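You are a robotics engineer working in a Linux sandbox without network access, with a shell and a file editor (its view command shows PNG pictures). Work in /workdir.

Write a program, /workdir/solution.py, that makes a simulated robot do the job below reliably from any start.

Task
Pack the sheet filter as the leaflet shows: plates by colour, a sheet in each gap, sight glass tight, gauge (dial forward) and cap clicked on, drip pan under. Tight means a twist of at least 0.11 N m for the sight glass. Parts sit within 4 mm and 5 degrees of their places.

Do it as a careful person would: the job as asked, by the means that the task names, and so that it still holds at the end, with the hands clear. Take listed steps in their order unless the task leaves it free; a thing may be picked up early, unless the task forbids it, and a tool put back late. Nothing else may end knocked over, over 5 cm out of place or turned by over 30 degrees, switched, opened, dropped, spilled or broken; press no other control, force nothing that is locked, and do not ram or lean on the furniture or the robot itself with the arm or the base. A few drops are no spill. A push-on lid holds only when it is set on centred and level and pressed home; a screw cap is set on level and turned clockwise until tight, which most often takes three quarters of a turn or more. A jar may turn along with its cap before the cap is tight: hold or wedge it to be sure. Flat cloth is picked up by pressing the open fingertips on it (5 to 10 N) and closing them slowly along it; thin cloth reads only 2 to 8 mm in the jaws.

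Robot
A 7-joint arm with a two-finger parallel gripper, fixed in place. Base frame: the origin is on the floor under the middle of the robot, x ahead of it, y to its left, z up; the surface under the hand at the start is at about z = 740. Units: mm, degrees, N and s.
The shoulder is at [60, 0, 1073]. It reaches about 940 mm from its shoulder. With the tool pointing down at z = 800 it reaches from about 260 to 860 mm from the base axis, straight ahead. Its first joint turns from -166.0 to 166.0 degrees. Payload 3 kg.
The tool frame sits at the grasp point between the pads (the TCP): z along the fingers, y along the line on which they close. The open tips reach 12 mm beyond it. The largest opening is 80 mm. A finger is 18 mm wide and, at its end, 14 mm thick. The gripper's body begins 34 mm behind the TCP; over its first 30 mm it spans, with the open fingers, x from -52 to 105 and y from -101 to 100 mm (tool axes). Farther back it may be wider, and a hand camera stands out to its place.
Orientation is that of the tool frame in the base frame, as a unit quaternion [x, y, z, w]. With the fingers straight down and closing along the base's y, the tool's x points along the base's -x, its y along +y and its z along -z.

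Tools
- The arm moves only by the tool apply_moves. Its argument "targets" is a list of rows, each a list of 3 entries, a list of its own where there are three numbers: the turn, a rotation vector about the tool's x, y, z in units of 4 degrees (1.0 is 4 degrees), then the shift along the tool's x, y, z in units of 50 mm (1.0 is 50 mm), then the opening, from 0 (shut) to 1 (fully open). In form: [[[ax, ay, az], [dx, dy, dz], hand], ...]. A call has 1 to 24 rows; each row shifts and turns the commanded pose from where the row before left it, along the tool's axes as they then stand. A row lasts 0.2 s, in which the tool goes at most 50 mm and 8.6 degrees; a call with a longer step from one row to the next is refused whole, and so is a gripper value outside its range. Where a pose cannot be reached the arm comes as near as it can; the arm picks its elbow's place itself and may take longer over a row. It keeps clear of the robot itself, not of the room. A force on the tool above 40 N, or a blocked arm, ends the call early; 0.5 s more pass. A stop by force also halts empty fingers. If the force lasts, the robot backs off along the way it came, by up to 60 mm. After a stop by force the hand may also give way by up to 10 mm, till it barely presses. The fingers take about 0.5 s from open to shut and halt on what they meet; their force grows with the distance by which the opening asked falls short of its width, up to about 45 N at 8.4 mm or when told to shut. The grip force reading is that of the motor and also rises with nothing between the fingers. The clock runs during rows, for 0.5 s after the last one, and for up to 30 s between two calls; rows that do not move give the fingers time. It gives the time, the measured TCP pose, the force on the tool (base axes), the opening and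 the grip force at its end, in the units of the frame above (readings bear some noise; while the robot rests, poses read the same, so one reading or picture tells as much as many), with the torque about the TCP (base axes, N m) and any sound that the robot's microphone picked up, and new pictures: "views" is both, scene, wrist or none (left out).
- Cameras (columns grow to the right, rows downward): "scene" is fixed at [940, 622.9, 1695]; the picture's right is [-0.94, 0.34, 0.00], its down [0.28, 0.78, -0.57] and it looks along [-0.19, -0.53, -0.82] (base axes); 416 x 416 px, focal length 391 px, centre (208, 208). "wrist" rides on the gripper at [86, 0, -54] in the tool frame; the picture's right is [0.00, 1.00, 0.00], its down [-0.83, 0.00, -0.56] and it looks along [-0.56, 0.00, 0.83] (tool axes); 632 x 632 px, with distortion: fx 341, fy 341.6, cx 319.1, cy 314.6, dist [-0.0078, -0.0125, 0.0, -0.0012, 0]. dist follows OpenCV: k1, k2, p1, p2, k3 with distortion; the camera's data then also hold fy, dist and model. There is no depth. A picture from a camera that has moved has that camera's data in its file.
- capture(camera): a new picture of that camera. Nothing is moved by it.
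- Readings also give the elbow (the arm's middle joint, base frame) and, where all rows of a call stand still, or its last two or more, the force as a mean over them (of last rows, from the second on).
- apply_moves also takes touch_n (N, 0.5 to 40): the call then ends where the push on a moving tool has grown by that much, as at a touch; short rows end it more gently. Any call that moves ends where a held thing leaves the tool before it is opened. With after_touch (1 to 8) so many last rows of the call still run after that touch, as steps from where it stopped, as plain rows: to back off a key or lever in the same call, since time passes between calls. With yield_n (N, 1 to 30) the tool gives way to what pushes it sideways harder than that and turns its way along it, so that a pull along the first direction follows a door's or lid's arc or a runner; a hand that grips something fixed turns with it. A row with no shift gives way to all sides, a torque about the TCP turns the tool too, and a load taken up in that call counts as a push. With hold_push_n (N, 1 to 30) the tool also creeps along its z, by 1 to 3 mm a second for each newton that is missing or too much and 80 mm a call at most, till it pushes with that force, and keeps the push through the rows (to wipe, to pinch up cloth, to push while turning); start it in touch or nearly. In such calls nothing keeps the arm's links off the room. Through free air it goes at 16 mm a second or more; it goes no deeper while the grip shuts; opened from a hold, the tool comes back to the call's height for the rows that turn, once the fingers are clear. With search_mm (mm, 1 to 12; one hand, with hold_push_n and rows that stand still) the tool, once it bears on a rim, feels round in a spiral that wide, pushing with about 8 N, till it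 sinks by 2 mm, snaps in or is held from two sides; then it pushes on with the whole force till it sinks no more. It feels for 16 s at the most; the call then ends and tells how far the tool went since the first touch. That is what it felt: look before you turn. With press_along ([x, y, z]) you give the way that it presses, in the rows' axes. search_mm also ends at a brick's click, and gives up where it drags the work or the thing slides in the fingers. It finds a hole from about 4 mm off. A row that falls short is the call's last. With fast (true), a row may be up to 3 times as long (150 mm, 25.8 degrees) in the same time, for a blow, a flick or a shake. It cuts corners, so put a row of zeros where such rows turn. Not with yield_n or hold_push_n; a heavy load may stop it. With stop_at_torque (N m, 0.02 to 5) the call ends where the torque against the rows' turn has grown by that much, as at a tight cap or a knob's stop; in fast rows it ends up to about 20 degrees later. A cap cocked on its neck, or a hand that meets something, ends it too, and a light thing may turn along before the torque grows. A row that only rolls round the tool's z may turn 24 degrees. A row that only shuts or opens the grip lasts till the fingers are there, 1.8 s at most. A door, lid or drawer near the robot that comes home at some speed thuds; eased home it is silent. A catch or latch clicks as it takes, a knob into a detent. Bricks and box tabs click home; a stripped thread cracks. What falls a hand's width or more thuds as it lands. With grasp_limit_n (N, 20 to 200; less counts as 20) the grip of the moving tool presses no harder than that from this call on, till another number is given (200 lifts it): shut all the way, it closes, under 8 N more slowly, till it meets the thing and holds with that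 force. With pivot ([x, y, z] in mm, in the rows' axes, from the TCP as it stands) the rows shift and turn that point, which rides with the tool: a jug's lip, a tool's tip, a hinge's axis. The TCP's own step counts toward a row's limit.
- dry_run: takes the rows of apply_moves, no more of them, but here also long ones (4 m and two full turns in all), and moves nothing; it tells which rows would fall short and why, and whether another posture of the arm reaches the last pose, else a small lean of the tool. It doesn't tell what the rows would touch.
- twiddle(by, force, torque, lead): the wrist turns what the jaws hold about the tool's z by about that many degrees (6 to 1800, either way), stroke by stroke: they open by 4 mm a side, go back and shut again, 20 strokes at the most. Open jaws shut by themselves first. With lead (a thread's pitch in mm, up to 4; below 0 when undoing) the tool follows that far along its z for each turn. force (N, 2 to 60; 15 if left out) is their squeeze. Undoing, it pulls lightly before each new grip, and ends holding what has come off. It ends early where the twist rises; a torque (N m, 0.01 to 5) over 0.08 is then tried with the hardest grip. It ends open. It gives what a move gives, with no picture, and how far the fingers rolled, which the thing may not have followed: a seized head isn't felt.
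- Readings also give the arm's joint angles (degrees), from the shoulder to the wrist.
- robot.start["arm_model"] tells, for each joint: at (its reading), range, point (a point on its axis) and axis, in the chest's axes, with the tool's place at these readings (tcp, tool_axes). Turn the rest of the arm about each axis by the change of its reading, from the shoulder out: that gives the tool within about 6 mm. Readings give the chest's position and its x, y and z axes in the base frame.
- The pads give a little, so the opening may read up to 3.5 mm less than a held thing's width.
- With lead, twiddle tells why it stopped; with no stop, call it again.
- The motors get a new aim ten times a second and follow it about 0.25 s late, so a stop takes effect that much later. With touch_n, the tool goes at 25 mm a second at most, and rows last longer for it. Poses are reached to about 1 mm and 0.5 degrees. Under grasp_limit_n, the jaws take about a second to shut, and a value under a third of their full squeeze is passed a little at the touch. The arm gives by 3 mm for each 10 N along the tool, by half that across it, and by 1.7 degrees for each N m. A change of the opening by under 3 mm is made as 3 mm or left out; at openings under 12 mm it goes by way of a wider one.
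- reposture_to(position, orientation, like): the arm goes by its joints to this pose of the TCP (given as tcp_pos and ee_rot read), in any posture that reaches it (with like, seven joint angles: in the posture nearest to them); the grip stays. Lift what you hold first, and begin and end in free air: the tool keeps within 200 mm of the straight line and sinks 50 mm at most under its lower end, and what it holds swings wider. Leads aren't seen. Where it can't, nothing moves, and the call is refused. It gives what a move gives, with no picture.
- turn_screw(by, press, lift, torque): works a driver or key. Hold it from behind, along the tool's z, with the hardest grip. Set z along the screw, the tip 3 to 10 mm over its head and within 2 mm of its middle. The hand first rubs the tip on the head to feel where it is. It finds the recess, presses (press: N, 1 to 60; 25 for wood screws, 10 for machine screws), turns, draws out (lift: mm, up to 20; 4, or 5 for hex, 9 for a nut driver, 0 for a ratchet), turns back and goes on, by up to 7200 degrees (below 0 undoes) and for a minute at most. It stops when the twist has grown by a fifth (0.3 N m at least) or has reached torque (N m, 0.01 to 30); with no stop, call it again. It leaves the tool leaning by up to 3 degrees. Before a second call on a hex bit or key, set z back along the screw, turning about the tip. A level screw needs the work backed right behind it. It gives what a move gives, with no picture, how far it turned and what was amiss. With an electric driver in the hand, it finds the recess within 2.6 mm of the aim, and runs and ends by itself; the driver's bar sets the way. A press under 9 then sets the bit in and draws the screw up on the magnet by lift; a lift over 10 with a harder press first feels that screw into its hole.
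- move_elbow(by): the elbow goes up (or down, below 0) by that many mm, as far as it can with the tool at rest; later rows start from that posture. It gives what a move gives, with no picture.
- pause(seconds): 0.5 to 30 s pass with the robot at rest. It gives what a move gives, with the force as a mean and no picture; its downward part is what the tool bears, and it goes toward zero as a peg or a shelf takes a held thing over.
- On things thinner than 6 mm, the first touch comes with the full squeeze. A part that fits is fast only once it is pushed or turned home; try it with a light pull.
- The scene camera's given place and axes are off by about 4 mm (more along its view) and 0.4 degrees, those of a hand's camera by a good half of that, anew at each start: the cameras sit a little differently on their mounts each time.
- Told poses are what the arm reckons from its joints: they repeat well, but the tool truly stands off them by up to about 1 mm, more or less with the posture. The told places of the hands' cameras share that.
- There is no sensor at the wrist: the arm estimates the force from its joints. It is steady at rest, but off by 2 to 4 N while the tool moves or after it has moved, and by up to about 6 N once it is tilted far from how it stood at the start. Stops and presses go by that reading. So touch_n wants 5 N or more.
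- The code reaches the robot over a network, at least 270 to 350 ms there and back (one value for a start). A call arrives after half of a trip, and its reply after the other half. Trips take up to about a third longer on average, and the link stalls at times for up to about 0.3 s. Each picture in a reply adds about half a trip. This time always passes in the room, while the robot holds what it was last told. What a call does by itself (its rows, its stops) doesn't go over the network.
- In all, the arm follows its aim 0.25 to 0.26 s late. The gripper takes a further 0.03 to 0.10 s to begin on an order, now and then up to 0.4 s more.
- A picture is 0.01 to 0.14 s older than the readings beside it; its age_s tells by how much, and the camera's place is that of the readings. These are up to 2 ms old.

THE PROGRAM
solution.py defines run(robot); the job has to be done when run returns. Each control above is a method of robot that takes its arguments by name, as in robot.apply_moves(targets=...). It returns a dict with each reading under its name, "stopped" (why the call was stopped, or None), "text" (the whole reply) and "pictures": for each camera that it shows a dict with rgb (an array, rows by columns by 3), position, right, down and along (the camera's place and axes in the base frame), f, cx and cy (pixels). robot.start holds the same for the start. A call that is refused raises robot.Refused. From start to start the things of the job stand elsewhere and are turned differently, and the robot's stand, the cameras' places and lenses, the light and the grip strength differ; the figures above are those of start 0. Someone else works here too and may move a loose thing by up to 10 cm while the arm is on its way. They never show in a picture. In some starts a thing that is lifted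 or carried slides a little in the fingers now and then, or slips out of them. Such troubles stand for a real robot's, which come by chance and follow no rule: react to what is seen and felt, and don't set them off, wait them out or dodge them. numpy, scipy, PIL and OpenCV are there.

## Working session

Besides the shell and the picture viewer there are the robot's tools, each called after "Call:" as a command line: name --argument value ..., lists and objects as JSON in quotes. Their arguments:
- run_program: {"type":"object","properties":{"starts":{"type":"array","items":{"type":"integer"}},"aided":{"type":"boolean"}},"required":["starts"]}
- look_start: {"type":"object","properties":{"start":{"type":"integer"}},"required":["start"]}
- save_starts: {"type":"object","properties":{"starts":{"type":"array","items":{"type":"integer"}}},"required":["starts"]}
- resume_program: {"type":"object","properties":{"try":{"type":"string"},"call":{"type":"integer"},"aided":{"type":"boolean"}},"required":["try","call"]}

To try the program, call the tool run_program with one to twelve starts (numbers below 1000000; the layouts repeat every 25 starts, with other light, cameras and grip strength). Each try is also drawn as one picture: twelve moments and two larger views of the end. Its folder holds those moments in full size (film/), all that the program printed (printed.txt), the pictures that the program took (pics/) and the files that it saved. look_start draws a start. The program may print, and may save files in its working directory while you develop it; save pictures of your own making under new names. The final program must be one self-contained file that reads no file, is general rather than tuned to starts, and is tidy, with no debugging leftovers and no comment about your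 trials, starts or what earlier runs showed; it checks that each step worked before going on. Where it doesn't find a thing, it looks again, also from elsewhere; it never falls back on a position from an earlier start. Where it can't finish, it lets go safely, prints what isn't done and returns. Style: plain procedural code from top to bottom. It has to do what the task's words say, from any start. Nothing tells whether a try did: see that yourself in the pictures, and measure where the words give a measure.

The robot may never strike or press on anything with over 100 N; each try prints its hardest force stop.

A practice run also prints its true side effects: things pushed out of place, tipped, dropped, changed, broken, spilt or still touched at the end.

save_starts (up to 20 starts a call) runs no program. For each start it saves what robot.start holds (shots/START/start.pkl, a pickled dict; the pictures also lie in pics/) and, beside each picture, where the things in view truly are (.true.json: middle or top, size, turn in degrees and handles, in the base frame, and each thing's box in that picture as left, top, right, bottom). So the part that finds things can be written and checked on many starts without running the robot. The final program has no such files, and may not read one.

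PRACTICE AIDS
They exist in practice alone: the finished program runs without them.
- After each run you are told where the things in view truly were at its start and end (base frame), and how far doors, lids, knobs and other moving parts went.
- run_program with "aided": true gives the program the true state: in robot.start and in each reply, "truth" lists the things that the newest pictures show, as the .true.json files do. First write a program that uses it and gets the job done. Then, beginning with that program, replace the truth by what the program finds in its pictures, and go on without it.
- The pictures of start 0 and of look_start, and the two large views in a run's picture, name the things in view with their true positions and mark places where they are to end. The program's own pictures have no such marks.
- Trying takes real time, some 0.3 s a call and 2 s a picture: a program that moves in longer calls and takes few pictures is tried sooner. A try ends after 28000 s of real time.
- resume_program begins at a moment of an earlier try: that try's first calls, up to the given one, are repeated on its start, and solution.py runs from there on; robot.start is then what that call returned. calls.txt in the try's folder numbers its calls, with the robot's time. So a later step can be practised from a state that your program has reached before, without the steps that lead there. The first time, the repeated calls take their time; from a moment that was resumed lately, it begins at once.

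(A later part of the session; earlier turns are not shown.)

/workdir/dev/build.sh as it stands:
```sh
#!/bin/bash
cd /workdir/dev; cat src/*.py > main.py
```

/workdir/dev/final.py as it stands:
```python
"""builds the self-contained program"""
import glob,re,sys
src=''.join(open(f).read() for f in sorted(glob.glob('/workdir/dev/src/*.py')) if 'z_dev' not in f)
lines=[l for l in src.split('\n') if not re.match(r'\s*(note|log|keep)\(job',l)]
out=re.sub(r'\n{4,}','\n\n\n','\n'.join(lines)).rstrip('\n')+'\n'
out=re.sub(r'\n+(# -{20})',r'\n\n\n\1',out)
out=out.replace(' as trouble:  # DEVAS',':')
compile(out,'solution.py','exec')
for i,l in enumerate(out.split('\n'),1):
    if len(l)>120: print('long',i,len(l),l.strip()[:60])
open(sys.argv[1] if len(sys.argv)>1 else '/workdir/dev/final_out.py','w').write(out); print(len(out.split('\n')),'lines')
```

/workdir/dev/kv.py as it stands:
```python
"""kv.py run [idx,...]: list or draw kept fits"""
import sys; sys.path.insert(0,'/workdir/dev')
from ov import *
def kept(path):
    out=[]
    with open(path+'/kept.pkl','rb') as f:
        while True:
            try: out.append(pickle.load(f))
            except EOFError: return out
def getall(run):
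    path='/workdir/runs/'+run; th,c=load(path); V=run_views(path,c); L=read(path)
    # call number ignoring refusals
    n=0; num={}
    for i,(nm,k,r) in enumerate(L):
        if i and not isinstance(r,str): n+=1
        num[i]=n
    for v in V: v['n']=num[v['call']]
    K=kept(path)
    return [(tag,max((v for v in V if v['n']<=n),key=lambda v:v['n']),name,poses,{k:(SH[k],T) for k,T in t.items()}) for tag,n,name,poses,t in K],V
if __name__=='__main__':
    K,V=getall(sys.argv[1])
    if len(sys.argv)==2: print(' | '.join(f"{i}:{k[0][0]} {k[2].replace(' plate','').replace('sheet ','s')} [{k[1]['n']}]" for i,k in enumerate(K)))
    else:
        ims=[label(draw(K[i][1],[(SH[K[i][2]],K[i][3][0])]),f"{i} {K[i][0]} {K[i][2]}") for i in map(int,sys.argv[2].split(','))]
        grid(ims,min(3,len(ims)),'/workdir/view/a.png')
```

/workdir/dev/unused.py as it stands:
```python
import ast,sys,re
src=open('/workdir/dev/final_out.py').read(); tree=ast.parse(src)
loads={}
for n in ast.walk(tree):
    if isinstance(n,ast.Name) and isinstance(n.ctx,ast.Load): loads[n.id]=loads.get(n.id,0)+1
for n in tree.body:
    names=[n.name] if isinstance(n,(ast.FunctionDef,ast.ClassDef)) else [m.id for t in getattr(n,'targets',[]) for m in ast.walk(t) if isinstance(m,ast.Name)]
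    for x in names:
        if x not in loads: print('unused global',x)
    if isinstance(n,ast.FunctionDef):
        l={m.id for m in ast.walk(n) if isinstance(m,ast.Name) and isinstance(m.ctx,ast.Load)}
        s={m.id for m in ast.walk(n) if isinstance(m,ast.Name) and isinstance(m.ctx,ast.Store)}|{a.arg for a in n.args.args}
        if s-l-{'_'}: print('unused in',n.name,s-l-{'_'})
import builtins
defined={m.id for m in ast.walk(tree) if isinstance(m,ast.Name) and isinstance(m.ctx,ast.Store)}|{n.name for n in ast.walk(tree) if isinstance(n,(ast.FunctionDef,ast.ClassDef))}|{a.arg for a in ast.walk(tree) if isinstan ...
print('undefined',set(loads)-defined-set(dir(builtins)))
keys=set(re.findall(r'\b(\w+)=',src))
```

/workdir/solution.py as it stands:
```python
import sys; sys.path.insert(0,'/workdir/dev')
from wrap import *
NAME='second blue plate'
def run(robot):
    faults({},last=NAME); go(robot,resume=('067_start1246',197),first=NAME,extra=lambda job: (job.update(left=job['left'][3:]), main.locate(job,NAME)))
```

```bash
cd /workdir; sh dev/build.sh; python3 dev/final.py; python3 dev/unused.py; python3 dev/final.py /workdir/solution.py; cp solution.py dev/final_v4.py; awk 'length>120' solution.py | wc -l; grep -n "note(\|keep(\|DEV\|open(\|pickle\| log(" solution.py; python3 -m py_compile solution.py && echo compiled; diff dev/final_v3.py solution.py
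```

```text
1878 lines
undefined {'Rotation', 'np', 'cv2', 'ConvexHull', 'suppress'}
1878 lines
0
compiled
210,213c210,213
<     grips += [make_grip((0, 0, 106.3 + tip_depth(lean)), way, lean, 29, 16, 60)
<               for way in (Y, -Y) for lean in range(-30, 31, 10)]
<     grips += [make_grip(116 * Z, way, side * lean, 29, 16, 100, back=8)
<               for way in (Y, -Y) for side in (-1, 1) for lean in (45, 60, 68, 90, 120)]
---
>     grips += [make_grip((x, 0, 106.3 + tip_depth(lean)), way, lean, 29, 16, 60 + 5 * abs(x))
>               for x in (0, -7, 7) for way in (Y, -Y) for lean in range(-30, 31, 10)]
>     grips += [make_grip(max(117.5, 106 + abs(lean) / 7.5) * Z, way, lean, 29, 16, 100, back=8) for way in (Y, -Y)
>               for lean in (-105, -90, -80, -68, -60, -45, 45, 60, 68, 80, 90, 105, 120)]
215c215
<               for y in (-71.5, 71.5) for way in (Z, -Z) for side in (-1, 1) for lean in (-15, 0, 15)]
---
>               for y in (-72.5, 72.5) for way in (Z, -Z) for side in (-1, 1) for lean in (-15, 0, 15)]
216a217,218
>     shape["doubts"] = [pose(shift * axis) for axis in (X, Y, Z) for shift in (-8, 8)]
>     shape["doubts"] += [pose(z * Z, turn(Y, degrees)) @ pose(-z * Z) for z in (0, 116) for degrees in (-9, 9)]
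1120c1122,1123
<     """An added cost for tool poses like those on the way to which the hand has met something."""
---
>     """An added cost for tool poses like those on the way to which the hand has met something. After three such
>     meetings a pose is ruled out."""
1122c1125,1126
<     return sum(150 * (np.abs((tools - tool) @ np.transpose(body)).max((1, 2)) < 25) for tool in job["hindered"])
---
>     count = sum(np.abs((tools - tool) @ np.transpose(body)).max((1, 2)) < 25 for tool in job["hindered"])
>     return np.where(count < 3, 150 * count, np.inf)
1126c1130,1132
<     """For each family of grips that the arm can make on a thing at a pose: the least cost, and the grip."""
---
>     """For each family of grips that the arm can make on a thing at a pose: the least cost, and the grip.
> 
>     Where a plate leans on another, the fingers must not shut on both tabs."""
1137a1144,1145
>         if name in PLATES and opening > 40:
>             some = some[np.isfinite(rate_paths(job, paths[some, :1], 22, (name,), need)[:, 0])]
1222c1230,1231
<     """How clear of the others a thing lies, and how well within the arm's reach."""
---
>     """How clear of the others a thing lies, how much room the hand has over it, and how well it is within reach."""
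>     shape, T = job["things"][name]
1224c1233,1234
<     return min(gap_round(job, [name]), 20) - 0.1 * abs(reach - 480)
---
>     overhead = distance_to(others_than(job, name), carry(raised(T, 60), shape["at"])).mean()
>     return min(gap_round(job, [name]), 20) + 0.3 * overhead - 0.1 * abs(reach - 480)
1241,1242c1251,1253
<     points = np.vstack([carry(T, shape["at"]) for shape, T in map(job["things"].get, names)])
<     return distance_to(others_than(job, *names), points).min()
---
>     groups = [job["things"][name] for name in names], others_than(job, *names)
>     return min(distance_to(some, np.vstack([carry(T, shape["at"]) for shape, T in others])).min()
>                for some, others in (groups, groups[::-1]))
1288c1299
<     if share < least or name in PLATES and colour_share(views, shape, seen, others) < 0.3:
---
>     if share < least or name in PLATES and share < 0.75 and colour_share(views, shape, seen, others) < 0.3:
1327c1338,1340
<     """Looks at a thing from two sides. If it isn't where it was, searches for it and looks at it again."""
---
>     """Looks at a thing from two sides. If it isn't where it was, searches for it and looks at it again.
> 
>     A plate that has fallen may have knocked the plates that still wait in the holder."""
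1329c1342
<     shape = job["things"][name][0]
---
>     shape, least = job["things"][name][0], 0.65 if name in PLATES else 0.55
1335c1348
<         if confirm(job, name, views, shape["play"], 0.55, shape["doubts"]) or searched:
---
>         if confirm(job, name, views, shape["play"], least, shape["doubts"]) or searched:
1337a1351,1352
>         for other in PLATES[PLATES.index(name) + 1:] if name in PLATES else ():
>             confirm(job, other, views, shape["play"], least, shape["doubts"])
1366c1381,1382
<     if not confirm(job, name, [take_picture(job)], (3, 3, 0, 0, 0, 3), 0.4):
---
>     fallen = name in PLATES and angle_between(job["things"][name][1][:3, 2], Z) > 5
>     if not confirm(job, name, [take_picture(job)], (3, 3, 3 * fallen, 0, 0, 3), 0.4):
1585c1601
<     for _ in range(10):
---
>     for _ in range(12):
```

Call:
run_program --starts '[130,131,132,133,134,135,136,137,138,139]'

```text
start 130: the program ran to its end; ended at 861 s after 365 calls; force stops 0; side effects: none; picture: runs/069_start130/film.png
truly, at the start (base frame, mm): inlet plate middle [216.0, -402.0, 813.0], turned 36.0 degrees; outlet plate middle [296.0, -343.0, 813.0], turned 36.0 degrees; inlet plate middle [256.0, -372.0, 813.0], turned 36.0 degrees; outlet plate middle [337.0, -313.0, 813.0], turned 36.0 degrees; filter sheet middle [479.0, -595.0, 810.0], turned 55.0 degrees; filter sheet middle [501.0, -564.0, 810.0], turned 55.0 degrees; filter sheet middle [523.0, -533.0, 810.0], turned 55.0 degrees; filter sheet middle [545.0, -502.0, 810.0], turned 55.0 degrees; filter sheet middle [566.0, -471.0, 810.0], turned 55.0 degrees; drip pan middle [754.0, -224.0, 755.0], turned 18.0 degrees; pressure gauge middle [885.0, -96.0, 790.0], turned 40.0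 degrees; sight glass middle [836.0, -37.0, 787.0], turned 40.0 degrees; vent cap middle [790.0, 16.0, 757.0], turned 40.0 degrees; plate holder middle [276.0, -358.0, 753.0], turned 36.0 degrees
truly, at the end (base frame, mm): inlet plate middle [520.0, -313.0, 843.0], turned 45.0 degrees; outlet plate middle [539.0, -295.0, 843.0], turned 45.0 degrees; inlet plate middle [557.0, -276.0, 843.0], turned 45.0 degrees; outlet plate middle [575.0, -259.0, 843.0], turned 45.0 degrees; filter sheet middle [585.0, -249.0, 840.0], turned 45.0 degrees; filter sheet middle [566.0, -267.0, 840.0], turned 45.0 degrees; filter sheet middle [548.0, -286.0, 840.0], turned 45.0 degrees; filter sheet middle [529.0, -305.0, 840.0], turned 45.0 degrees; filter sheet middle [512.0, -324.0, 840.0], turned 45.0 degrees; drip pan middle [561.0, -299.0, 755.0], turned 45.0 degrees; pressure gauge middle [466.0, -365.0, 895.0], turned 45.0 degrees; sight glass middle [629.0, -206.0, 891.0], turned 10.0 degrees; vent cap middle [629.0, -206.0, 928.0], turned -4.0 degrees; plate holder middle [276.0, -358.0, 753.0], turned 36.0 degrees
The filter is packed.

start 131: the program ran to its end; ended at 839 s after 355 calls; force stops 0; side effects: none; picture: runs/069_start131/film.png
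truly, at the start (base frame, mm): inlet plate middle [386.0, -264.0, 813.0], turned 97.0 degrees; outlet plate middle [373.0, -165.0, 813.0], turned 97.0 degrees; inlet plate middle [379.0, -215.0, 813.0], turned 97.0 degrees; outlet plate middle [367.0, -115.0, 813.0], turned 97.0 degrees; filter sheet middle [629.0, -160.0, 810.0], turned 63.0 degrees; filter sheet middle [646.0, -126.0, 810.0], turned 63.0 degrees; filter sheet middle [664.0, -92.0, 810.0], turned 63.0 degrees; filter sheet middle [681.0, -59.0, 810.0], turned 63.0 degrees; filter sheet middle [699.0, -25.0, 810.0], turned 63.0 degrees; drip pan middle [567.0, 294.0, 755.0], turned 118.0 degrees; pressure gauge middle [651.0, 458.0, 790.0], turned 98.0 degrees; sight glass middle [575.0, 447.0, 787.0], turned 98.0 degrees; vent cap middle [505.0, 437.0, 757.0], turned 98.0 degrees; leaflet middle [323.0, 274.0, 873.0], turned 84.0 degrees; oak stave middle [502.0, 581.0, 800.0], turned 90.0 degrees; oak stave middle [502.0, 623.0, 800.0], turned 90.0 degrees
truly, at the end (base frame, mm): inlet plate middle [539.0, 47.0, 843.0], turned 90.0 degrees; outlet plate middle [540.0, 72.0, 843.0], turned 90.0 degrees; inlet plate middle [539.0, 98.0, 843.0], turned 90.0 degrees; outlet plate middle [539.0, 124.0, 843.0], turned 90.0 degrees; filter sheet middle [540.0, 137.0, 840.0], turned 90.0 degrees; filter sheet middle [540.0, 111.0, 840.0], turned 90.0 degrees; filter sheet middle [540.0, 85.0, 840.0], turned 90.0 degrees; filter sheet middle [540.0, 59.0, 840.0], turned 90.0 degrees; filter sheet middle [540.0, 32.0, 840.0], turned 90.0 degrees; drip pan middle [561.0, 86.0, 755.0], turned 89.0 degrees; pressure gauge middle [538.0, -29.0, 895.0], turned 90.0 degrees; sight glass middle [540.0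, 199.0, 891.0], turned 134.0 degrees; vent cap middle [540.0, 199.0, 928.0], turned 58.0 degrees; leaflet middle [323.0, 274.0, 873.0], turned 84.0 degrees; oak stave middle [502.0, 581.0, 800.0], turned 90.0 degrees; oak stave middle [502.0, 623.0, 800.0], turned 90.0 degrees
The filter is packed.

start 132: the program ran to its end; ended at 1526 s after 406 calls; force stops 0; side effects: none; picture: runs/069_start132/film.png
truly, at the start (base frame, mm): inlet plate middle [296.0, -417.0, 813.0], turned 65.0 degrees; outlet plate middle [338.0, -326.0, 813.0], turned 65.0 degrees; inlet plate middle [317.0, -371.0, 813.0], turned 65.0 degrees; outlet plate middle [359.0, -280.0, 813.0], turned 65.0 degrees; filter sheet middle [474.0, -573.0, 810.0], turned 61.0 degrees; filter sheet middle [493.0, -540.0, 810.0], turned 61.0 degrees; filter sheet middle [511.0, -507.0, 810.0], turned 61.0 degrees; filter sheet middle [530.0, -473.0, 810.0], turned 61.0 degrees; filter sheet middle [548.0, -440.0, 810.0], turned 61.0 degrees; drip pan middle [795.0, -160.0, 755.0], turned 54.0 degrees; pressure gauge middle [950.0, -143.0, 790.0], turned 32.0 degrees; sight glass middle [904.0, -98.0, 763.0], turned -148.0 degrees; vent cap middle [872.0, -19.0, 757.0], turned 32.0 degrees; plate holder middle [327.0, -348.0, 753.0], turned 65.0 degrees
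truly, at the end (base frame, mm): inlet plate middle [555.0, -278.0, 843.0], turned 45.0 degrees; outlet plate middle [574.0, -260.0, 843.0], turned 45.0 degrees; inlet plate middle [593.0, -241.0, 843.0], turned 45.0 degrees; outlet plate middle [610.0, -224.0, 843.0], turned 45.0 degrees; filter sheet middle [546.0, -287.0, 840.0], turned 45.0 degrees; filter sheet middle [564.0, -270.0, 840.0], turned 45.0 degrees; filter sheet middle [583.0, -251.0, 840.0], turned 45.0 degrees; filter sheet middle [601.0, -232.0, 840.0], turned 45.0 degrees; filter sheet middle [620.0, -214.0, 840.0], turned 45.0 degrees; drip pan middle [795.0, -160.0, 755.0], turned 54.0 degrees; pressure gauge middle [945.0, -153.0, 790.0], turned 34.0 degrees; sight glass middle [900.0, -114.0, 762.0], turned -65.0 degrees; vent cap middle [863.0, -33.0, 757.0], turned 34.0 degrees
Stopped: there is no way to hold the gauge. Not done: gauge, sight glass, cap, drip pan.

start 133: the program ran to its end; ended at 964 s after 421 calls; force stops 0; side effects: none; picture: runs/069_start133/film.png
truly, at the start (base frame, mm): inlet plate middle [513.0, -180.0, 813.0], turned 81.0 degrees; outlet plate middle [528.0, -81.0, 813.0], turned 81.0 degrees; inlet plate middle [520.0, -131.0, 813.0], turned 81.0 degrees; outlet plate middle [536.0, -32.0, 813.0], turned 81.0 degrees; filter sheet middle [861.0, -78.0, 810.0], turned 90.0 degrees; filter sheet middle [861.0, -40.0, 810.0], turned 90.0 degrees; filter sheet middle [861.0, -2.0, 810.0], turned 90.0 degrees; filter sheet middle [861.0, 36.0, 810.0], turned 90.0 degrees; filter sheet middle [861.0, 74.0, 810.0], turned 90.0 degrees; drip pan middle [730.0, 328.0, 755.0], turned 121.0 degrees; pressure gauge middle [794.0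, 482.0, 790.0], turned 79.0 degrees; sight glass middle [702.0, 502.0, 764.0], turned 120.0 degrees; vent cap middle [650.0, 510.0, 757.0], turned 79.0 degrees; plate holder middle [524.0, -106.0, 753.0], turned 81.0 degrees
truly, at the end (base frame, mm): inlet plate middle [639.0, 97.0, 843.0], turned 90.0 degrees; outlet plate middle [641.0, 122.0, 843.0], turned 90.0 degrees; inlet plate middle [640.0, 148.0, 843.0], turned 90.0 degrees; outlet plate middle [641.0, 174.0, 843.0], turned 90.0 degrees; filter sheet middle [640.0, 187.0, 840.0], turned 90.0 degrees; filter sheet middle [640.0, 161.0, 840.0], turned 90.0 degrees; filter sheet middle [640.0, 134.0, 840.0], turned 90.0 degrees; filter sheet middle [640.0, 109.0, 840.0], turned 90.0 degrees; filter sheet middle [639.0, 83.0, 840.0], turned 90.0 degrees; drip pan middle [658.0, 136.0, 755.0], turned 90.0 degrees; pressure gauge middle [638.0, 21.0, 895.0], turned 90.0 degrees; sight glass middle [640.0, 249.0, 891.0], turned -26.0 degrees; vent cap middle [640.0, 249.0, 928.0], turned 165.0 degrees
The filter is packed.

start 134: the program ran to its end; ended at 1021 s after 422 calls; force stops 0; side effects: none; picture: runs/069_start134/film.png
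truly, at the start (base frame, mm): inlet plate middle [733.0, 412.0, 813.0], turned -69.0 degrees; outlet plate middle [769.0, 319.0, 813.0], turned -69.0 degrees; inlet plate middle [751.0, 366.0, 813.0], turned -69.0 degrees; outlet plate middle [787.0, 272.0, 813.0], turned -69.0 degrees; filter sheet middle [501.0, 315.0, 810.0], turned -83.0 degrees; filter sheet middle [506.0, 277.0, 810.0], turned -83.0 degrees; filter sheet middle [510.0, 239.0, 810.0], turned -83.0 degrees; filter sheet middle [515.0, 202.0, 810.0], turned -83.0 degrees; filter sheet middle [519.0, 164.0, 810.0], turned -83.0 degrees; drip pan middle [619.0, -124.0, 755.0], turned 73.0 degrees; pressure gauge middle [594.0, -254.0, 752.0], turned -17.0 degrees; sight glass middle [713.0, -286.0, 776.0], turned -79.0 degrees; vent cap middle [736.0, -282.0, 757.0], turned -79.0 degrees; oak stave middle [618.0, -431.0, 800.0], turned -90.0 degrees; fittings board middle [659.0, -297.0, 752.0], turned -79.0 degrees; oak stave middle [618.0, -473.0, 800.0], turned -90.0 degrees
truly, at the end (base frame, mm): inlet plate middle [660.0, 103.0, 843.0], turned -90.0 degrees; outlet plate middle [660.0, 78.0, 843.0], turned -90.0 degrees; inlet plate middle [661.0, 52.0, 843.0], turned -90.0 degrees; outlet plate middle [661.0, 26.0, 843.0], turned -90.0 degrees; filter sheet middle [660.0, 117.0, 840.0], turned -90.0 degrees; filter sheet middle [660.0, 91.0, 840.0], turned -90.0 degrees; filter sheet middle [660.0, 66.0, 840.0], turned -90.0 degrees; filter sheet middle [661.0, 40.0, 840.0], turned -90.0 degrees; filter sheet middle [661.0, 14.0, 840.0], turned -90.0 degrees; drip pan middle [641.0, 66.0, 755.0], turned -90.0 degrees; pressure gauge middle [662.0, 179.0, 895.0], turned -90.0 degrees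; sight glass middle [660.0, -49.0, 891.0], turned 61.0 degrees; vent cap middle [660.0, -49.0, 928.0], turned -31.0 degrees; oak stave middle [618.0, -431.0, 800.0], turned -90.0 degrees; fittings board middle [659.0, -297.0, 752.0], turned -79.0 degrees; oak stave middle [618.0, -473.0, 800.0], turned -90.0 degrees
The filter is packed.

start 135: the program ran to its end; ended at 841 s after 361 calls; force stops 0; side effects: none; picture: runs/069_start135/film.png
truly, at the start (base frame, mm): inlet plate middle [419.0, -85.0, 813.0], turned 119.0 degrees; outlet plate middle [371.0, 3.0, 813.0], turned 119.0 degrees; inlet plate middle [395.0, -41.0, 813.0], turned 119.0 degrees; outlet plate middle [347.0, 47.0, 813.0], turned 119.0 degrees; filter sheet middle [717.0, -220.0, 810.0], turned 111.0 degrees; filter sheet middle [704.0, -184.0, 810.0], turned 111.0 degrees; filter sheet middle [691.0, -149.0, 810.0], turned 111.0 degrees; filter sheet middle [677.0, -113.0, 810.0], turned 111.0 degrees; filter sheet middle [664.0, -78.0, 810.0], turned 111.0 degrees; drip pan middle [656.0, 376.0, 755.0], turned 93.0 degrees; pressure gauge middle [759.0, 483.0, 790.0], turned 77.0 degrees; sight glass middle [683.0, 500.0, 787.0], turned 77.0 degrees; vent cap middle [612.0, 534.0, 757.0], turned 41.0 degrees; leaflet middle [368.0, 326.0, 873.0], turned 95.0 degrees; oak stave middle [552.0, 631.0, 800.0], turned 90.0 degrees; oak stave middle [552.0, 673.0, 800.0], turned 90.0 degrees
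truly, at the end (base frame, mm): inlet plate middle [591.0, 96.0, 843.0], turned 90.0 degrees; outlet plate middle [591.0, 122.0, 843.0], turned 90.0 degrees; inlet plate middle [590.0, 147.0, 843.0], turned 90.0 degrees; outlet plate middle [590.0, 173.0, 843.0], turned 90.0 degrees; filter sheet middle [590.0, 84.0, 840.0], turned 90.0 degrees; filter sheet middle [590.0, 109.0, 840.0], turned 90.0 degrees; filter sheet middle [589.0, 136.0, 840.0], turned 90.0 degrees; filter sheet middle [590.0, 161.0, 840.0], turned 90.0 degrees; filter sheet middle [589.0, 187.0, 840.0], turned 90.0 degrees; drip pan middle [609.0, 136.0, 755.0], turned 89.0 degrees; pressure gauge middle [588.0, 21.0, 895.0], turned 90.0 degrees; sight glass middle [590.0, 249.0, 891.0], turned 51.0 degrees; vent cap middle [590.0, 249.0, 928.0], turned -23.0 degrees; leaflet middle [368.0, 326.0, 873.0], turned 95.0 degrees; oak stave middle [552.0, 631.0, 800.0], turned 90.0 degrees
The filter is packed.

start 136: the program ran to its end; ended at 1394 s after 617 calls; force stops 0; side effects: none; picture: runs/069_start136/film.png
truly, at the start (base frame, mm): inlet plate middle [342.0, -487.0, 813.0], turned 74.0 degrees; outlet plate middle [370.0, -391.0, 813.0], turned 74.0 degrees; inlet plate middle [356.0, -439.0, 813.0], turned 74.0 degrees; outlet plate middle [384.0, -343.0, 813.0], turned 74.0 degrees; filter sheet middle [523.0, -641.0, 810.0], turned 61.0 degrees; filter sheet middle [541.0, -608.0, 810.0], turned 61.0 degrees; filter sheet middle [560.0, -575.0, 810.0], turned 61.0 degrees; filter sheet middle [578.0, -542.0, 810.0], turned 61.0 degrees; filter sheet middle [597.0, -508.0, 810.0], turned 61.0 degrees; drip pan middle [866.0, -295.0, 755.0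], turned 40.0 degrees; pressure gauge middle [899.0, -193.0, 756.0], turned 15.0 degrees; sight glass middle [900.0, -103.0, 787.0], turned 26.0 degrees; vent cap middle [860.0, -58.0, 757.0], turned -53.0 degrees; leaflet middle [590.0, -93.0, 873.0], turned 46.0 degrees
truly, at the end (base frame, mm): inlet plate middle [591.0, -385.0, 843.0], turned 45.0 degrees; outlet plate middle [610.0, -366.0, 843.0], turned 45.0 degrees; inlet plate middle [628.0, -347.0, 843.0], turned 45.0 degrees; outlet plate middle [646.0, -329.0, 843.0], turned 45.0 degrees; filter sheet middle [581.0, -394.0, 840.0], turned 45.0 degrees; filter sheet middle [600.0, -375.0, 840.0], turned 45.0 degrees; filter sheet middle [619.0, -357.0, 840.0], turned 45.0 degrees; filter sheet middle [636.0, -338.0, 840.0], turned 45.0 degrees; filter sheet middle [655.0, -320.0, 840.0], turned 45.0 degrees; drip pan middle [634.0, -371.0, 755.0], turned 44.0 degrees; pressure gauge middle [537.0, -436.0, 895.0], turned 45.0 degrees; sight glass middle [699.0, -276.0, 891.0], turned 56.0 degrees; vent cap middle [699.0, -276.0, 928.0], turned -52.0 degrees; leaflet middle [590.0, -93.0, 873.0], turned 46.0 degrees
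The filter is packed.

start 137: the program ran to its end; ended at 872 s after 375 calls; force stops 0; side effects: none; picture: runs/069_start137/film.png
truly, at the start (base frame, mm): inlet plate middle [90.0, -528.0, 813.0], turned 27.0 degrees; outlet plate middle [179.0, -483.0, 813.0], turned 27.0 degrees; inlet plate middle [135.0, -506.0, 813.0], turned 27.0 degrees; outlet plate middle [224.0, -461.0, 813.0], turned 27.0 degrees; filter sheet middle [377.0, -728.0, 810.0], turned 34.0 degrees; filter sheet middle [408.0, -707.0, 810.0], turned 34.0 degrees; filter sheet middle [440.0, -686.0, 810.0], turned 34.0 degrees; filter sheet middle [472.0, -665.0, 810.0], turned 34.0 degrees; filter sheet middle [503.0, -644.0, 810.0], turned 34.0 degrees; drip pan middle [609.0, -314.0, 755.0], turned -92.0 degrees; pressure gauge middle [861.0, -276.0, 790.0], turned 62.0 degrees; sight glass middle [792.0, -241.0, 787.0], turned 62.0 degrees; vent cap middle [730.0, -209.0, 757.0], turned 62.0 degrees; leaflet middle [474.0, -126.0, 873.0], turned 47.0 degrees
truly, at the end (base frame, mm): inlet plate middle [450.0, -454.0, 843.0], turned 45.0 degrees; outlet plate middle [468.0, -436.0, 843.0], turned 45.0 degrees; inlet plate middle [486.0, -417.0, 843.0], turned 45.0 degrees; outlet plate middle [504.0, -400.0, 843.0], turned 45.0 degrees; filter sheet middle [440.0, -464.0, 840.0], turned 45.0 degrees; filter sheet middle [460.0, -446.0, 840.0], turned 45.0 degrees; filter sheet middle [477.0, -428.0, 840.0], turned 45.0 degrees; filter sheet middle [496.0, -409.0, 840.0], turned 45.0 degrees; filter sheet middle [514.0, -390.0, 840.0], turned 45.0 degrees; drip pan middle [491.0, -441.0, 755.0], turned 45.0 degrees; pressure gauge middle [395.0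, -507.0, 895.0], turned 45.0 degrees; sight glass middle [558.0, -347.0, 891.0], turned -9.0 degrees; vent cap middle [558.0, -347.0, 928.0], turned -33.0 degrees; leaflet middle [474.0, -126.0, 873.0], turned 47.0 degrees
The filter is packed.

start 138: the program ran to its end; ended at 1006 s after 442 calls; force stops 0; side effects: none; picture: runs/069_start138/film.png
truly, at the start (base frame, mm): inlet plate middle [418.0, -135.0, 813.0], turned 92.0 degrees; outlet plate middle [414.0, -35.0, 813.0], turned 92.0 degrees; inlet plate middle [416.0, -85.0, 813.0], turned 92.0 degrees; outlet plate middle [412.0, 15.0, 813.0], turned 92.0 degrees; filter sheet middle [673.0, -37.0, 810.0], turned 95.0 degrees; filter sheet middle [670.0, 1.0, 810.0], turned 95.0 degrees; filter sheet middle [667.0, 39.0, 810.0], turned 95.0 degrees; filter sheet middle [664.0, 77.0, 810.0], turned 95.0 degrees; filter sheet middle [661.0, 115.0, 810.0], turned 95.0 degrees; drip pan middle [612.0, 413.0, 755.0], turned 73.0 degrees; pressure gauge middle [606.0, 570.0, 790.0], turned 80.0 degrees; sight glass middle [551.0, 594.0, 764.0], turned -51.0 degrees; vent cap middle [477.0, 609.0, 757.0], turned -135.0 degrees; plate holder middle [415.0, -60.0, 753.0], turned 92.0 degrees
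truly, at the end (base frame, mm): inlet plate middle [540.0, 196.0, 843.0], turned 90.0 degrees; outlet plate middle [539.0, 222.0, 843.0], turned 90.0 degrees; inlet plate middle [541.0, 249.0, 843.0], turned 90.0 degrees; outlet plate middle [540.0, 274.0, 843.0], turned 90.0 degrees; filter sheet middle [539.0, 287.0, 840.0], turned 90.0 degrees; filter sheet middle [540.0, 261.0, 840.0], turned 90.0 degrees; filter sheet middle [539.0, 234.0, 840.0], turned 90.0 degrees; filter sheet middle [540.0, 209.0, 840.0], turned 90.0 degrees; filter sheet middle [539.0, 182.0, 840.0], turned 90.0 degrees; drip pan middle [560.0, 234.0, 755.0], turned 90.0 degrees; pressure gauge middle [538.0, 121.0, 895.0], turned 90.0 degrees; sight glass middle [540.0, 349.0, 891.0], turned -19.0 degrees; vent cap middle [540.0, 349.0, 928.0], turned -169.0 degrees
The filter is packed.

start 139: the program ran to its end; ended at 1057 s after 447 calls; force stops 0; side effects: none; picture: runs/069_start139/film.png
truly, at the start (base frame, mm): inlet plate middle [223.0, -420.0, 813.0], turned 30.0 degrees; outlet plate middle [309.0, -370.0, 813.0], turned 30.0 degrees; inlet plate middle [266.0, -395.0, 813.0], turned 30.0 degrees; outlet plate middle [353.0, -345.0, 813.0], turned 30.0 degrees; filter sheet middle [430.0, -619.0, 810.0], turned 46.0 degrees; filter sheet middle [456.0, -592.0, 810.0], turned 46.0 degrees; filter sheet middle [483.0, -564.0, 810.0], turned 46.0 degrees; filter sheet middle [509.0, -537.0, 810.0], turned 46.0 degrees; filter sheet middle [535.0, -509.0, 810.0], turned 46.0 degrees; drip pan middle [756.0, -258.0, 755.0], turned 10.0 degrees; pressure gauge middle [946.0, -122.0, 759.0], turned -128.0 degrees; sight glass middle [890.0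, -96.0, 787.0], turned 44.0 degrees; vent cap middle [845.0, -32.0, 757.0], turned 74.0 degrees; leaflet middle [602.0, 71.0, 873.0], turned 51.0 degrees
truly, at the end (base frame, mm): inlet plate middle [520.0, -313.0, 843.0], turned 45.0 degrees; outlet plate middle [538.0, -295.0, 843.0], turned 45.0 degrees; inlet plate middle [557.0, -276.0, 843.0], turned 45.0 degrees; outlet plate middle [575.0, -258.0, 843.0], turned 45.0 degrees; filter sheet middle [584.0, -249.0, 840.0], turned 45.0 degrees; filter sheet middle [567.0, -267.0, 840.0], turned 45.0 degrees; filter sheet middle [548.0, -286.0, 840.0], turned 45.0 degrees; filter sheet middle [530.0, -304.0, 840.0], turned 45.0 degrees; filter sheet middle [511.0, -322.0, 840.0], turned 45.0 degrees; drip pan middle [560.0, -300.0, 755.0], turned 45.0 degrees; pressure gauge middle [466.0, -365.0, 895.0], turned 45.0 degrees; sight glass middle [629.0, -206.0, 891.0], turned -50.0 degrees; vent cap middle [629.0, -206.0, 928.0], turned 48.0 degrees
The filter is packed.
```

```bash
cd /workdir; awk '{printf "%s:%s:%s ", $1,$2,substr($4,1,3)}' runs/069_start132/calls.txt | tr ' ' '\n' | sed -n '195,300p' | tr '\n' ' '; echo; ls runs/069_start132/pics | tail -60 | tr '\n' ' ' | cut -c1-400; echo; for d in runs/*; do s=${d##*start}; s=${s%%_*}; if [ $((s%25)) -eq 7 ] && [ -f $d/log.txt ]; then echo "$d $(grep -h 'room:\|plan gauge' $d/log.txt | head -4 | cut -c1-100 | tr '\n' ';') $(head -1 $d/printed.txt | cut -c1-50)"; fi; done | tail -8
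```

```text
195:416.4:app 196:417.9:app 197:420.4:app 198:421.6:rep 199:423.6:rep 200:424.7:rep 201:425.0:cap 202:426.4:app 203:427.5:app 204:433.0:app 205:434.0:app 206:435.4:app 207:437.1:app 208:438.8:app 209:444.4:rep 210:444.7:cap 211:447.4:rep 212:447.8:cap 213:449.8:app 214:453.2:rep 215:453.5:cap 216:458.0:rep 217:458.3:cap 218:459.8:app 219:463.7:rep 220:464.0:cap 221:467.8:rep 222:468.2:cap 223:480.3:app 224:483.6:rep 225:484.7:app 226:486.9:app 227:489.0:app 228:491.9:app 229:493.7:app 230:494.7:app 231:496.3:app 232:497.9:app 233:503.4:rep 234:503.6:cap 235:506.7:rep 236:507.0:cap 237:509.2:rep 238:509.5:cap 239:515.6:rep 240:515.9:cap 241:519.8:rep 242:520.1:cap 243:542.0:app 244:545.6:rep 245:546.9:app 246:548.9:app 247:550.9:app 248:552.9:app 249:554.7:app 250:555.7:app 251:557.4:app 252:559.1:app 253:565.5:rep 254:565.9:cap 255:569.7:rep 256:570.0:cap 257:602.3:app 258:603.5:app 259:607.2:rep 260:607.6:cap 261:611.4:rep 262:611.8:cap 263:644.0:app 264:645.2:app 265:648.9:rep 266:649.3:cap 267:653.2:rep 268:653.5:cap 269:685.9:app 270:687.2:app 271:690.9:rep 272:691.2:cap 273:695.0:rep 274:695.4:cap 275:727.6:app 276:728.8:app 277:732.5:rep 278:732.8:cap 279:736.6:rep 280:736.9:cap 281:769.3:app 282:770.6:app 283:774.3:rep 284:774.6:cap 285:778.5:rep 286:778.8:cap 287:811.0:app 288:812.2:app 289:816.0:rep 290:816.4:cap 291:820.2:rep 292:820.6:cap 293:852.9:app 294:854.1:app 295:857.9:rep 296:858.2:cap 297:862.1:rep 298:862.5:cap 299:894.7:app 300:895.9:app 
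366_wrist.json 366_wrist.png 368_wrist.json 368_wrist.png 370_wrist.json 370_wrist.png 372_wrist.json 372_wrist.png 375_wrist.json 375_wrist.png 377_wrist.json 377_wrist.png 382_wrist.json 382_wrist.png 384_wrist.json 384_wrist.png 388_wrist.json 388_wrist.png 390_wrist.json 390_wrist.png 395_wrist.json 395_wrist.png 397_wrist.json 397_wrist.png 401_wrist.json 401_wrist.png 403_wrist.json 403_wris

runs/031_start82 plan gauge: direct inf best inf of 1 here 0 there 306;room: drag ['board', 'gauge', 'sight glass', 'cap'] [-10.  39.   0.] lean 8;plan gauge: direct 94 best 94 of 1 here 72 there 306; The filter is packed.
runs/037_start1032 plan gauge: direct inf best inf of 1 here 0 there 306;room: drag ['board', 'gauge', 'sight glass', 'cap'] [-10.  39.   0.] lean 8;plan gauge: direct 88 best 88 of 1 here 65 there 306; The filter is packed.
runs/046_start1057 plan gauge: direct inf best inf of 1 here 0 there 306;room: drag ['board', 'gauge', 'sight glass', 'cap'] [-10.  39.   0.] lean 8;plan gauge: direct 87 best 87 of 1 here 71 there 306; The filter is packed.
runs/052_start1107 plan gauge: direct inf best inf of 1 here 0 there 305;room: drag ['board', 'gauge', 'sight glass', 'cap'] [-10.  39.   0.] lean 8;plan gauge: direct 84 best 84 of 1 here 68 there 305; The filter is packed.
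runs/061_start1182 plan gauge: direct inf best inf of 1 here 0 there 306;room: drag ['board', 'gauge', 'sight glass', 'cap'] [-10.  39.   0.] lean 8;plan gauge: direct 89 best 89 of 1 here 64 there 306; The filter is packed.
runs/063_start1207 plan gauge: direct inf best inf of 1 here 0 there 306;room: drag ['board', 'gauge', 'sight glass', 'cap'] [-10.  39.   0.] lean 8;plan gauge: direct 94 best 94 of 1 here 49 there 306; The filter is packed.
runs/065_start1232 room: drag ['second blue plate'] [ -5. -19.   0.] lean 0;room: drag ['second blue plate'] [19. -5.  0.] lean 30;room: drag ['second blue plate'] [-14. -14.   0.] lean 30;room: drag ['second blue plate'] [19.  5.  0.] lean 45; Stopped: the second blue plate is not seen in its 
runs/067_start1232  Stopped: practice ends. Not done: second blue plat
```

View /workdir/runs/069_start132/film.png

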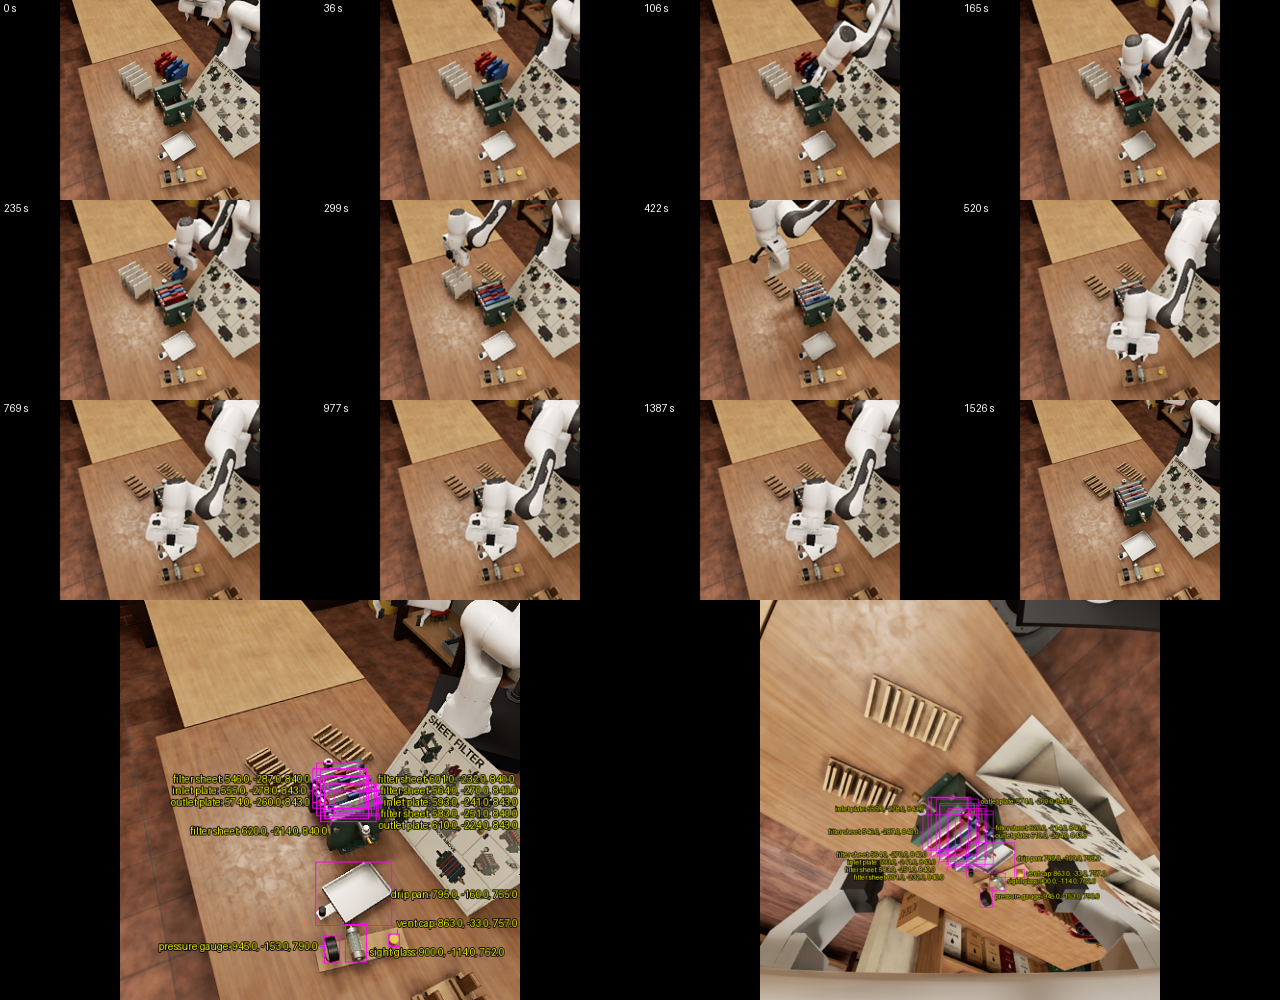

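```bash
cd /workdir; cmp solution.py dev/final_v4.py && echo same; wc -l solution.py; ls; ls -d */069* 2>/dev/null; ls -d tries/069* runs/069* 2>/dev/null
```

```text
same
1877 solution.py
__pycache__
dev
pics
runs
shots
solution.py
start0
view
runs/069_start130
runs/069_start131
runs/069_start132
runs/069_start133
runs/069_start134
runs/069_start135
runs/069_start136
runs/069_start137
runs/069_start138
runs/069_start139
runs/069_start130
runs/069_start131
runs/069_start132
runs/069_start133
runs/069_start134
runs/069_start135
runs/069_start136
runs/069_start137
runs/069_start138
runs/069_start139
```

```bash
cd /workdir; ls runs/069_start132 | head -20; cat runs/069_start132/printed.txt | tail -20; echo; for s in 130 131 132 133 134 135 136 137 138 139; do echo "== $s: $(wc -l < runs/069_start$s/calls.txt) calls; printed:"; cat runs/069_start$s/printed.txt | cut -c1-300 | tail -5; done; sed -n 1,12p runs/069_start136/calls.txt | cut -c1-260
```

```text
calls.txt
film
film.png
pics
printed.txt
solution.py
Stopped: there is no way to hold the gauge. Not done: gauge, sight glass, cap, drip pan.

== 130: 365 calls; printed:
The filter is packed.
== 131: 355 calls; printed:
The filter is packed.
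== 132: 406 calls; printed:
Stopped: there is no way to hold the gauge. Not done: gauge, sight glass, cap, drip pan.
== 133: 421 calls; printed:
The filter is packed.
== 134: 421 calls; printed:
The filter is packed.
== 135: 361 calls; printed:
The filter is packed.
== 136: 617 calls; printed:
The filter is packed.
== 137: 375 calls; printed:
The filter is packed.
== 138: 442 calls; printed:
The filter is packed.
== 139: 445 calls; printed:
The filter is packed.
1 1.8 s reposture_to
2 2.1 s capture
3 5.0 s reposture_to
4 5.4 s capture
5 7.5 s reposture_to
6 7.9 s capture
7 14.9 s reposture_to
8 15.3 s capture
9 19.2 s reposture_to
10 19.5 s capture
11 24.5 s reposture_to
12 24.9 s capture
```

```bash
cd /workdir; cat dev/t9.py | head -80; grep -n "def make_room" -A75 solution.py
```

```text
import sys; sys.path.insert(0,'/workdir/dev')
from kv import *
import time, main, io
class R: txt=sys.stdout; n=0
main.keep=lambda *a: None
def mkjob(run,i):
    K,V=getall(run); tag,v,name,poses,th=K[i]; L=read('/workdir/runs/'+run)
    job=dict(robot=R,arm=make_arm(L[0][2]),things=dict(th),homes={},held=None,hindered=[],floor=740,left=list(PLACES)[list(PLACES).index(name):])
    job['things'][name]=SH[name],poses[0]
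    return job,name,K,V
if __name__=='__main__':
  for run,i in ():
    job,name,K,V=mkjob(run,i); j=[id(x) for x in V].index(id(K[i][1]))
    for other in PLATES[1:]: confirm(job,other,V[j-4:j-1],UPRIGHT,0.65,RED['doubts'])
    c,t,p,g=plan_move(job,name,on_filter(job,*PLACES[name]),40); print(c,t and (t['pose'][:3,3],t['lean'],t['opening']))
    print(confirm(job,name,[K[i+1][1]],(3,3,3,0,0,3),0.4))
  main.drag=lambda job,name,grip,shift: print('drag',name,(inverse(on_filter(job,0,0,0))[:3,:3]@shift).round())
  for run,i in (('065_start1230',18),('065_start1237',14),('065_start1246',20),('065_start1246',23)):
    job,name,K,V=mkjob(run,i); t0=time.time(); goal=on_filter(job,*PLACES[name])
    c,t,p,g=plan_move(job,name,goal,40); print(run,c,t and (t['pose'][:3,3],t['lean'],t['opening']),'gap',gap_round(job,[name]))
    print([(inverse(on_filter(job,0,0,0))[:3,:3]@s).round()[:2].tolist() for g,s in plan_drags(job,name,1)])
    if np.isinf(c): make_room(job,name,goal)
    print(round(time.time()-t0),'s')
1551:def make_room(job, name, goal, graze=1):
1552-    """Makes a thing easier to take: draws it, or its holder, along the table, or sets a part beside it aside.
1553-    If none of that promises a hold, draws it towards open table, or at last lets it graze what it lies against."""
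1554-    wanted = rate_grips(job, name, goal, job["things"][name][0]["grips"], True)
1555-    options = [(ease_of(shifted(job, on_top_of(job, base), shift), name, wanted), drag, base, grip, shift)
1556-               for base in job["things"] if name in on_top_of(job, base)
1557-               for grip, shift in plan_drags(job, base, graze)]
1558-    for other in [other for other in job["left"][-3:] if other != name and other in job["things"]]:
1559-        without = job | dict(things={key: thing for key, thing in job["things"].items() if key != other})
1560-        hope = 0.7 * ease_of(without, name, wanted)
1561-        options.append((hope, set_aside, other, name, wanted, hope))
1562-    ease = ease_of(job, name, wanted)
1563-    options = [option for option in options if option[0] > ease] or [
1564-        (gain, drag, name, grip, shift) for grip, shift in plan_drags(job, name, graze)
1565-        if (gain := openness(shifted(job, [name], shift), name) - openness(job, name)) > 1]
1566-    if options:
1567-        _, action, *details = max(options, key=lambda option: option[0])
1568-        action(job, *details)
1569-    elif graze < 12:
1570-        make_room(job, name, goal, graze + 6)
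1571-    else:
1572-        raise Trouble(f"there is no way to hold the {name}")
1573-
1574-
1575-def misplacement(job, name, goal):
1576-    """How far a thing is from its place, and by what angle it is turned. Round things may face any way, and a sheet
1577-    is judged by the part of it that shows."""
1578-    shape, T = job["things"][name]
1579-    angle = angle_between(T[:3, 2], goal[:3, 2]) if shape is GLASS or shape is CAP else apart(T, goal)[1]
1580-    spot = 105 * Z if shape is SHEET else shape["middle"]
1581-    return np.linalg.norm(carry(T, spot) - carry(goal, spot)), angle
1582-
1583-
1584-def pan_on_its_way(job):
1585-    """Whether the pan stands in line with the gap under the filter. Once it is well inside, the gap guides it."""
1586-    T = job["things"]["drip pan"][1]
1587-    local = inverse(on_filter(job, 0, 0, 0)) @ T
1588-    limit = 15 if local[1, 3] > -135 else 6
1589-    in_line = abs(local[0, 3]) < limit and abs(yaw_of(local)) < 0.7 * limit
1590-    return lies_level(T) and in_line and PAN_ENTRY - 8 < local[1, 3] < 0
1591-
1592-
1593-def in_place(job, name, goal):
1594-    distance, angle = misplacement(job, name, goal)
1595-    return pan_on_its_way(job) if name == "drip pan" else distance < 3.2 and angle < 4
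1596-
1597-
1598-def bring(job, name, goal, finish, most_lean=180):
1599-    """Gets a thing to its place, beginning anew from wherever it is seen after anything goes wrong."""
1600-    reason = f"the {name} is not seen in its place"
1601-    for _ in range(12):
1602-        fitted = finish in (slot_in, set_down)
1603-        try:
1604-            cost, take, place, target = plan_move(job, name, goal, most_lean)
1605-            if np.isinf(cost):
1606-                make_room(job, name, goal)
1607-            elif target is not goal:
1608-                move(job, name, take, place, target)
1609-            else:
1610-                move(job, name, take, place, goal, finish)
1611-                fitted = True
1612-                seen = name not in SHEETS and confirm(job, name, [take_picture(job)], (0.6,) * 5 + (2,), 0.4)
1613-                if seen and in_place(job, name, goal):
1614-                    job["things"][name] = job["things"][name][0], goal
1615-                    return
1616-        except Trouble as trouble:
1617-            reason = str(trouble)
1618-            let_go(job)
1619-        locate(job, name)
1620-        if fitted and in_place(job, name, goal):
1621-            return
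1622-    raise Trouble(reason)
1623-
1624-
1625-# ---------------------------------------------------------------- the steps
1626-
```

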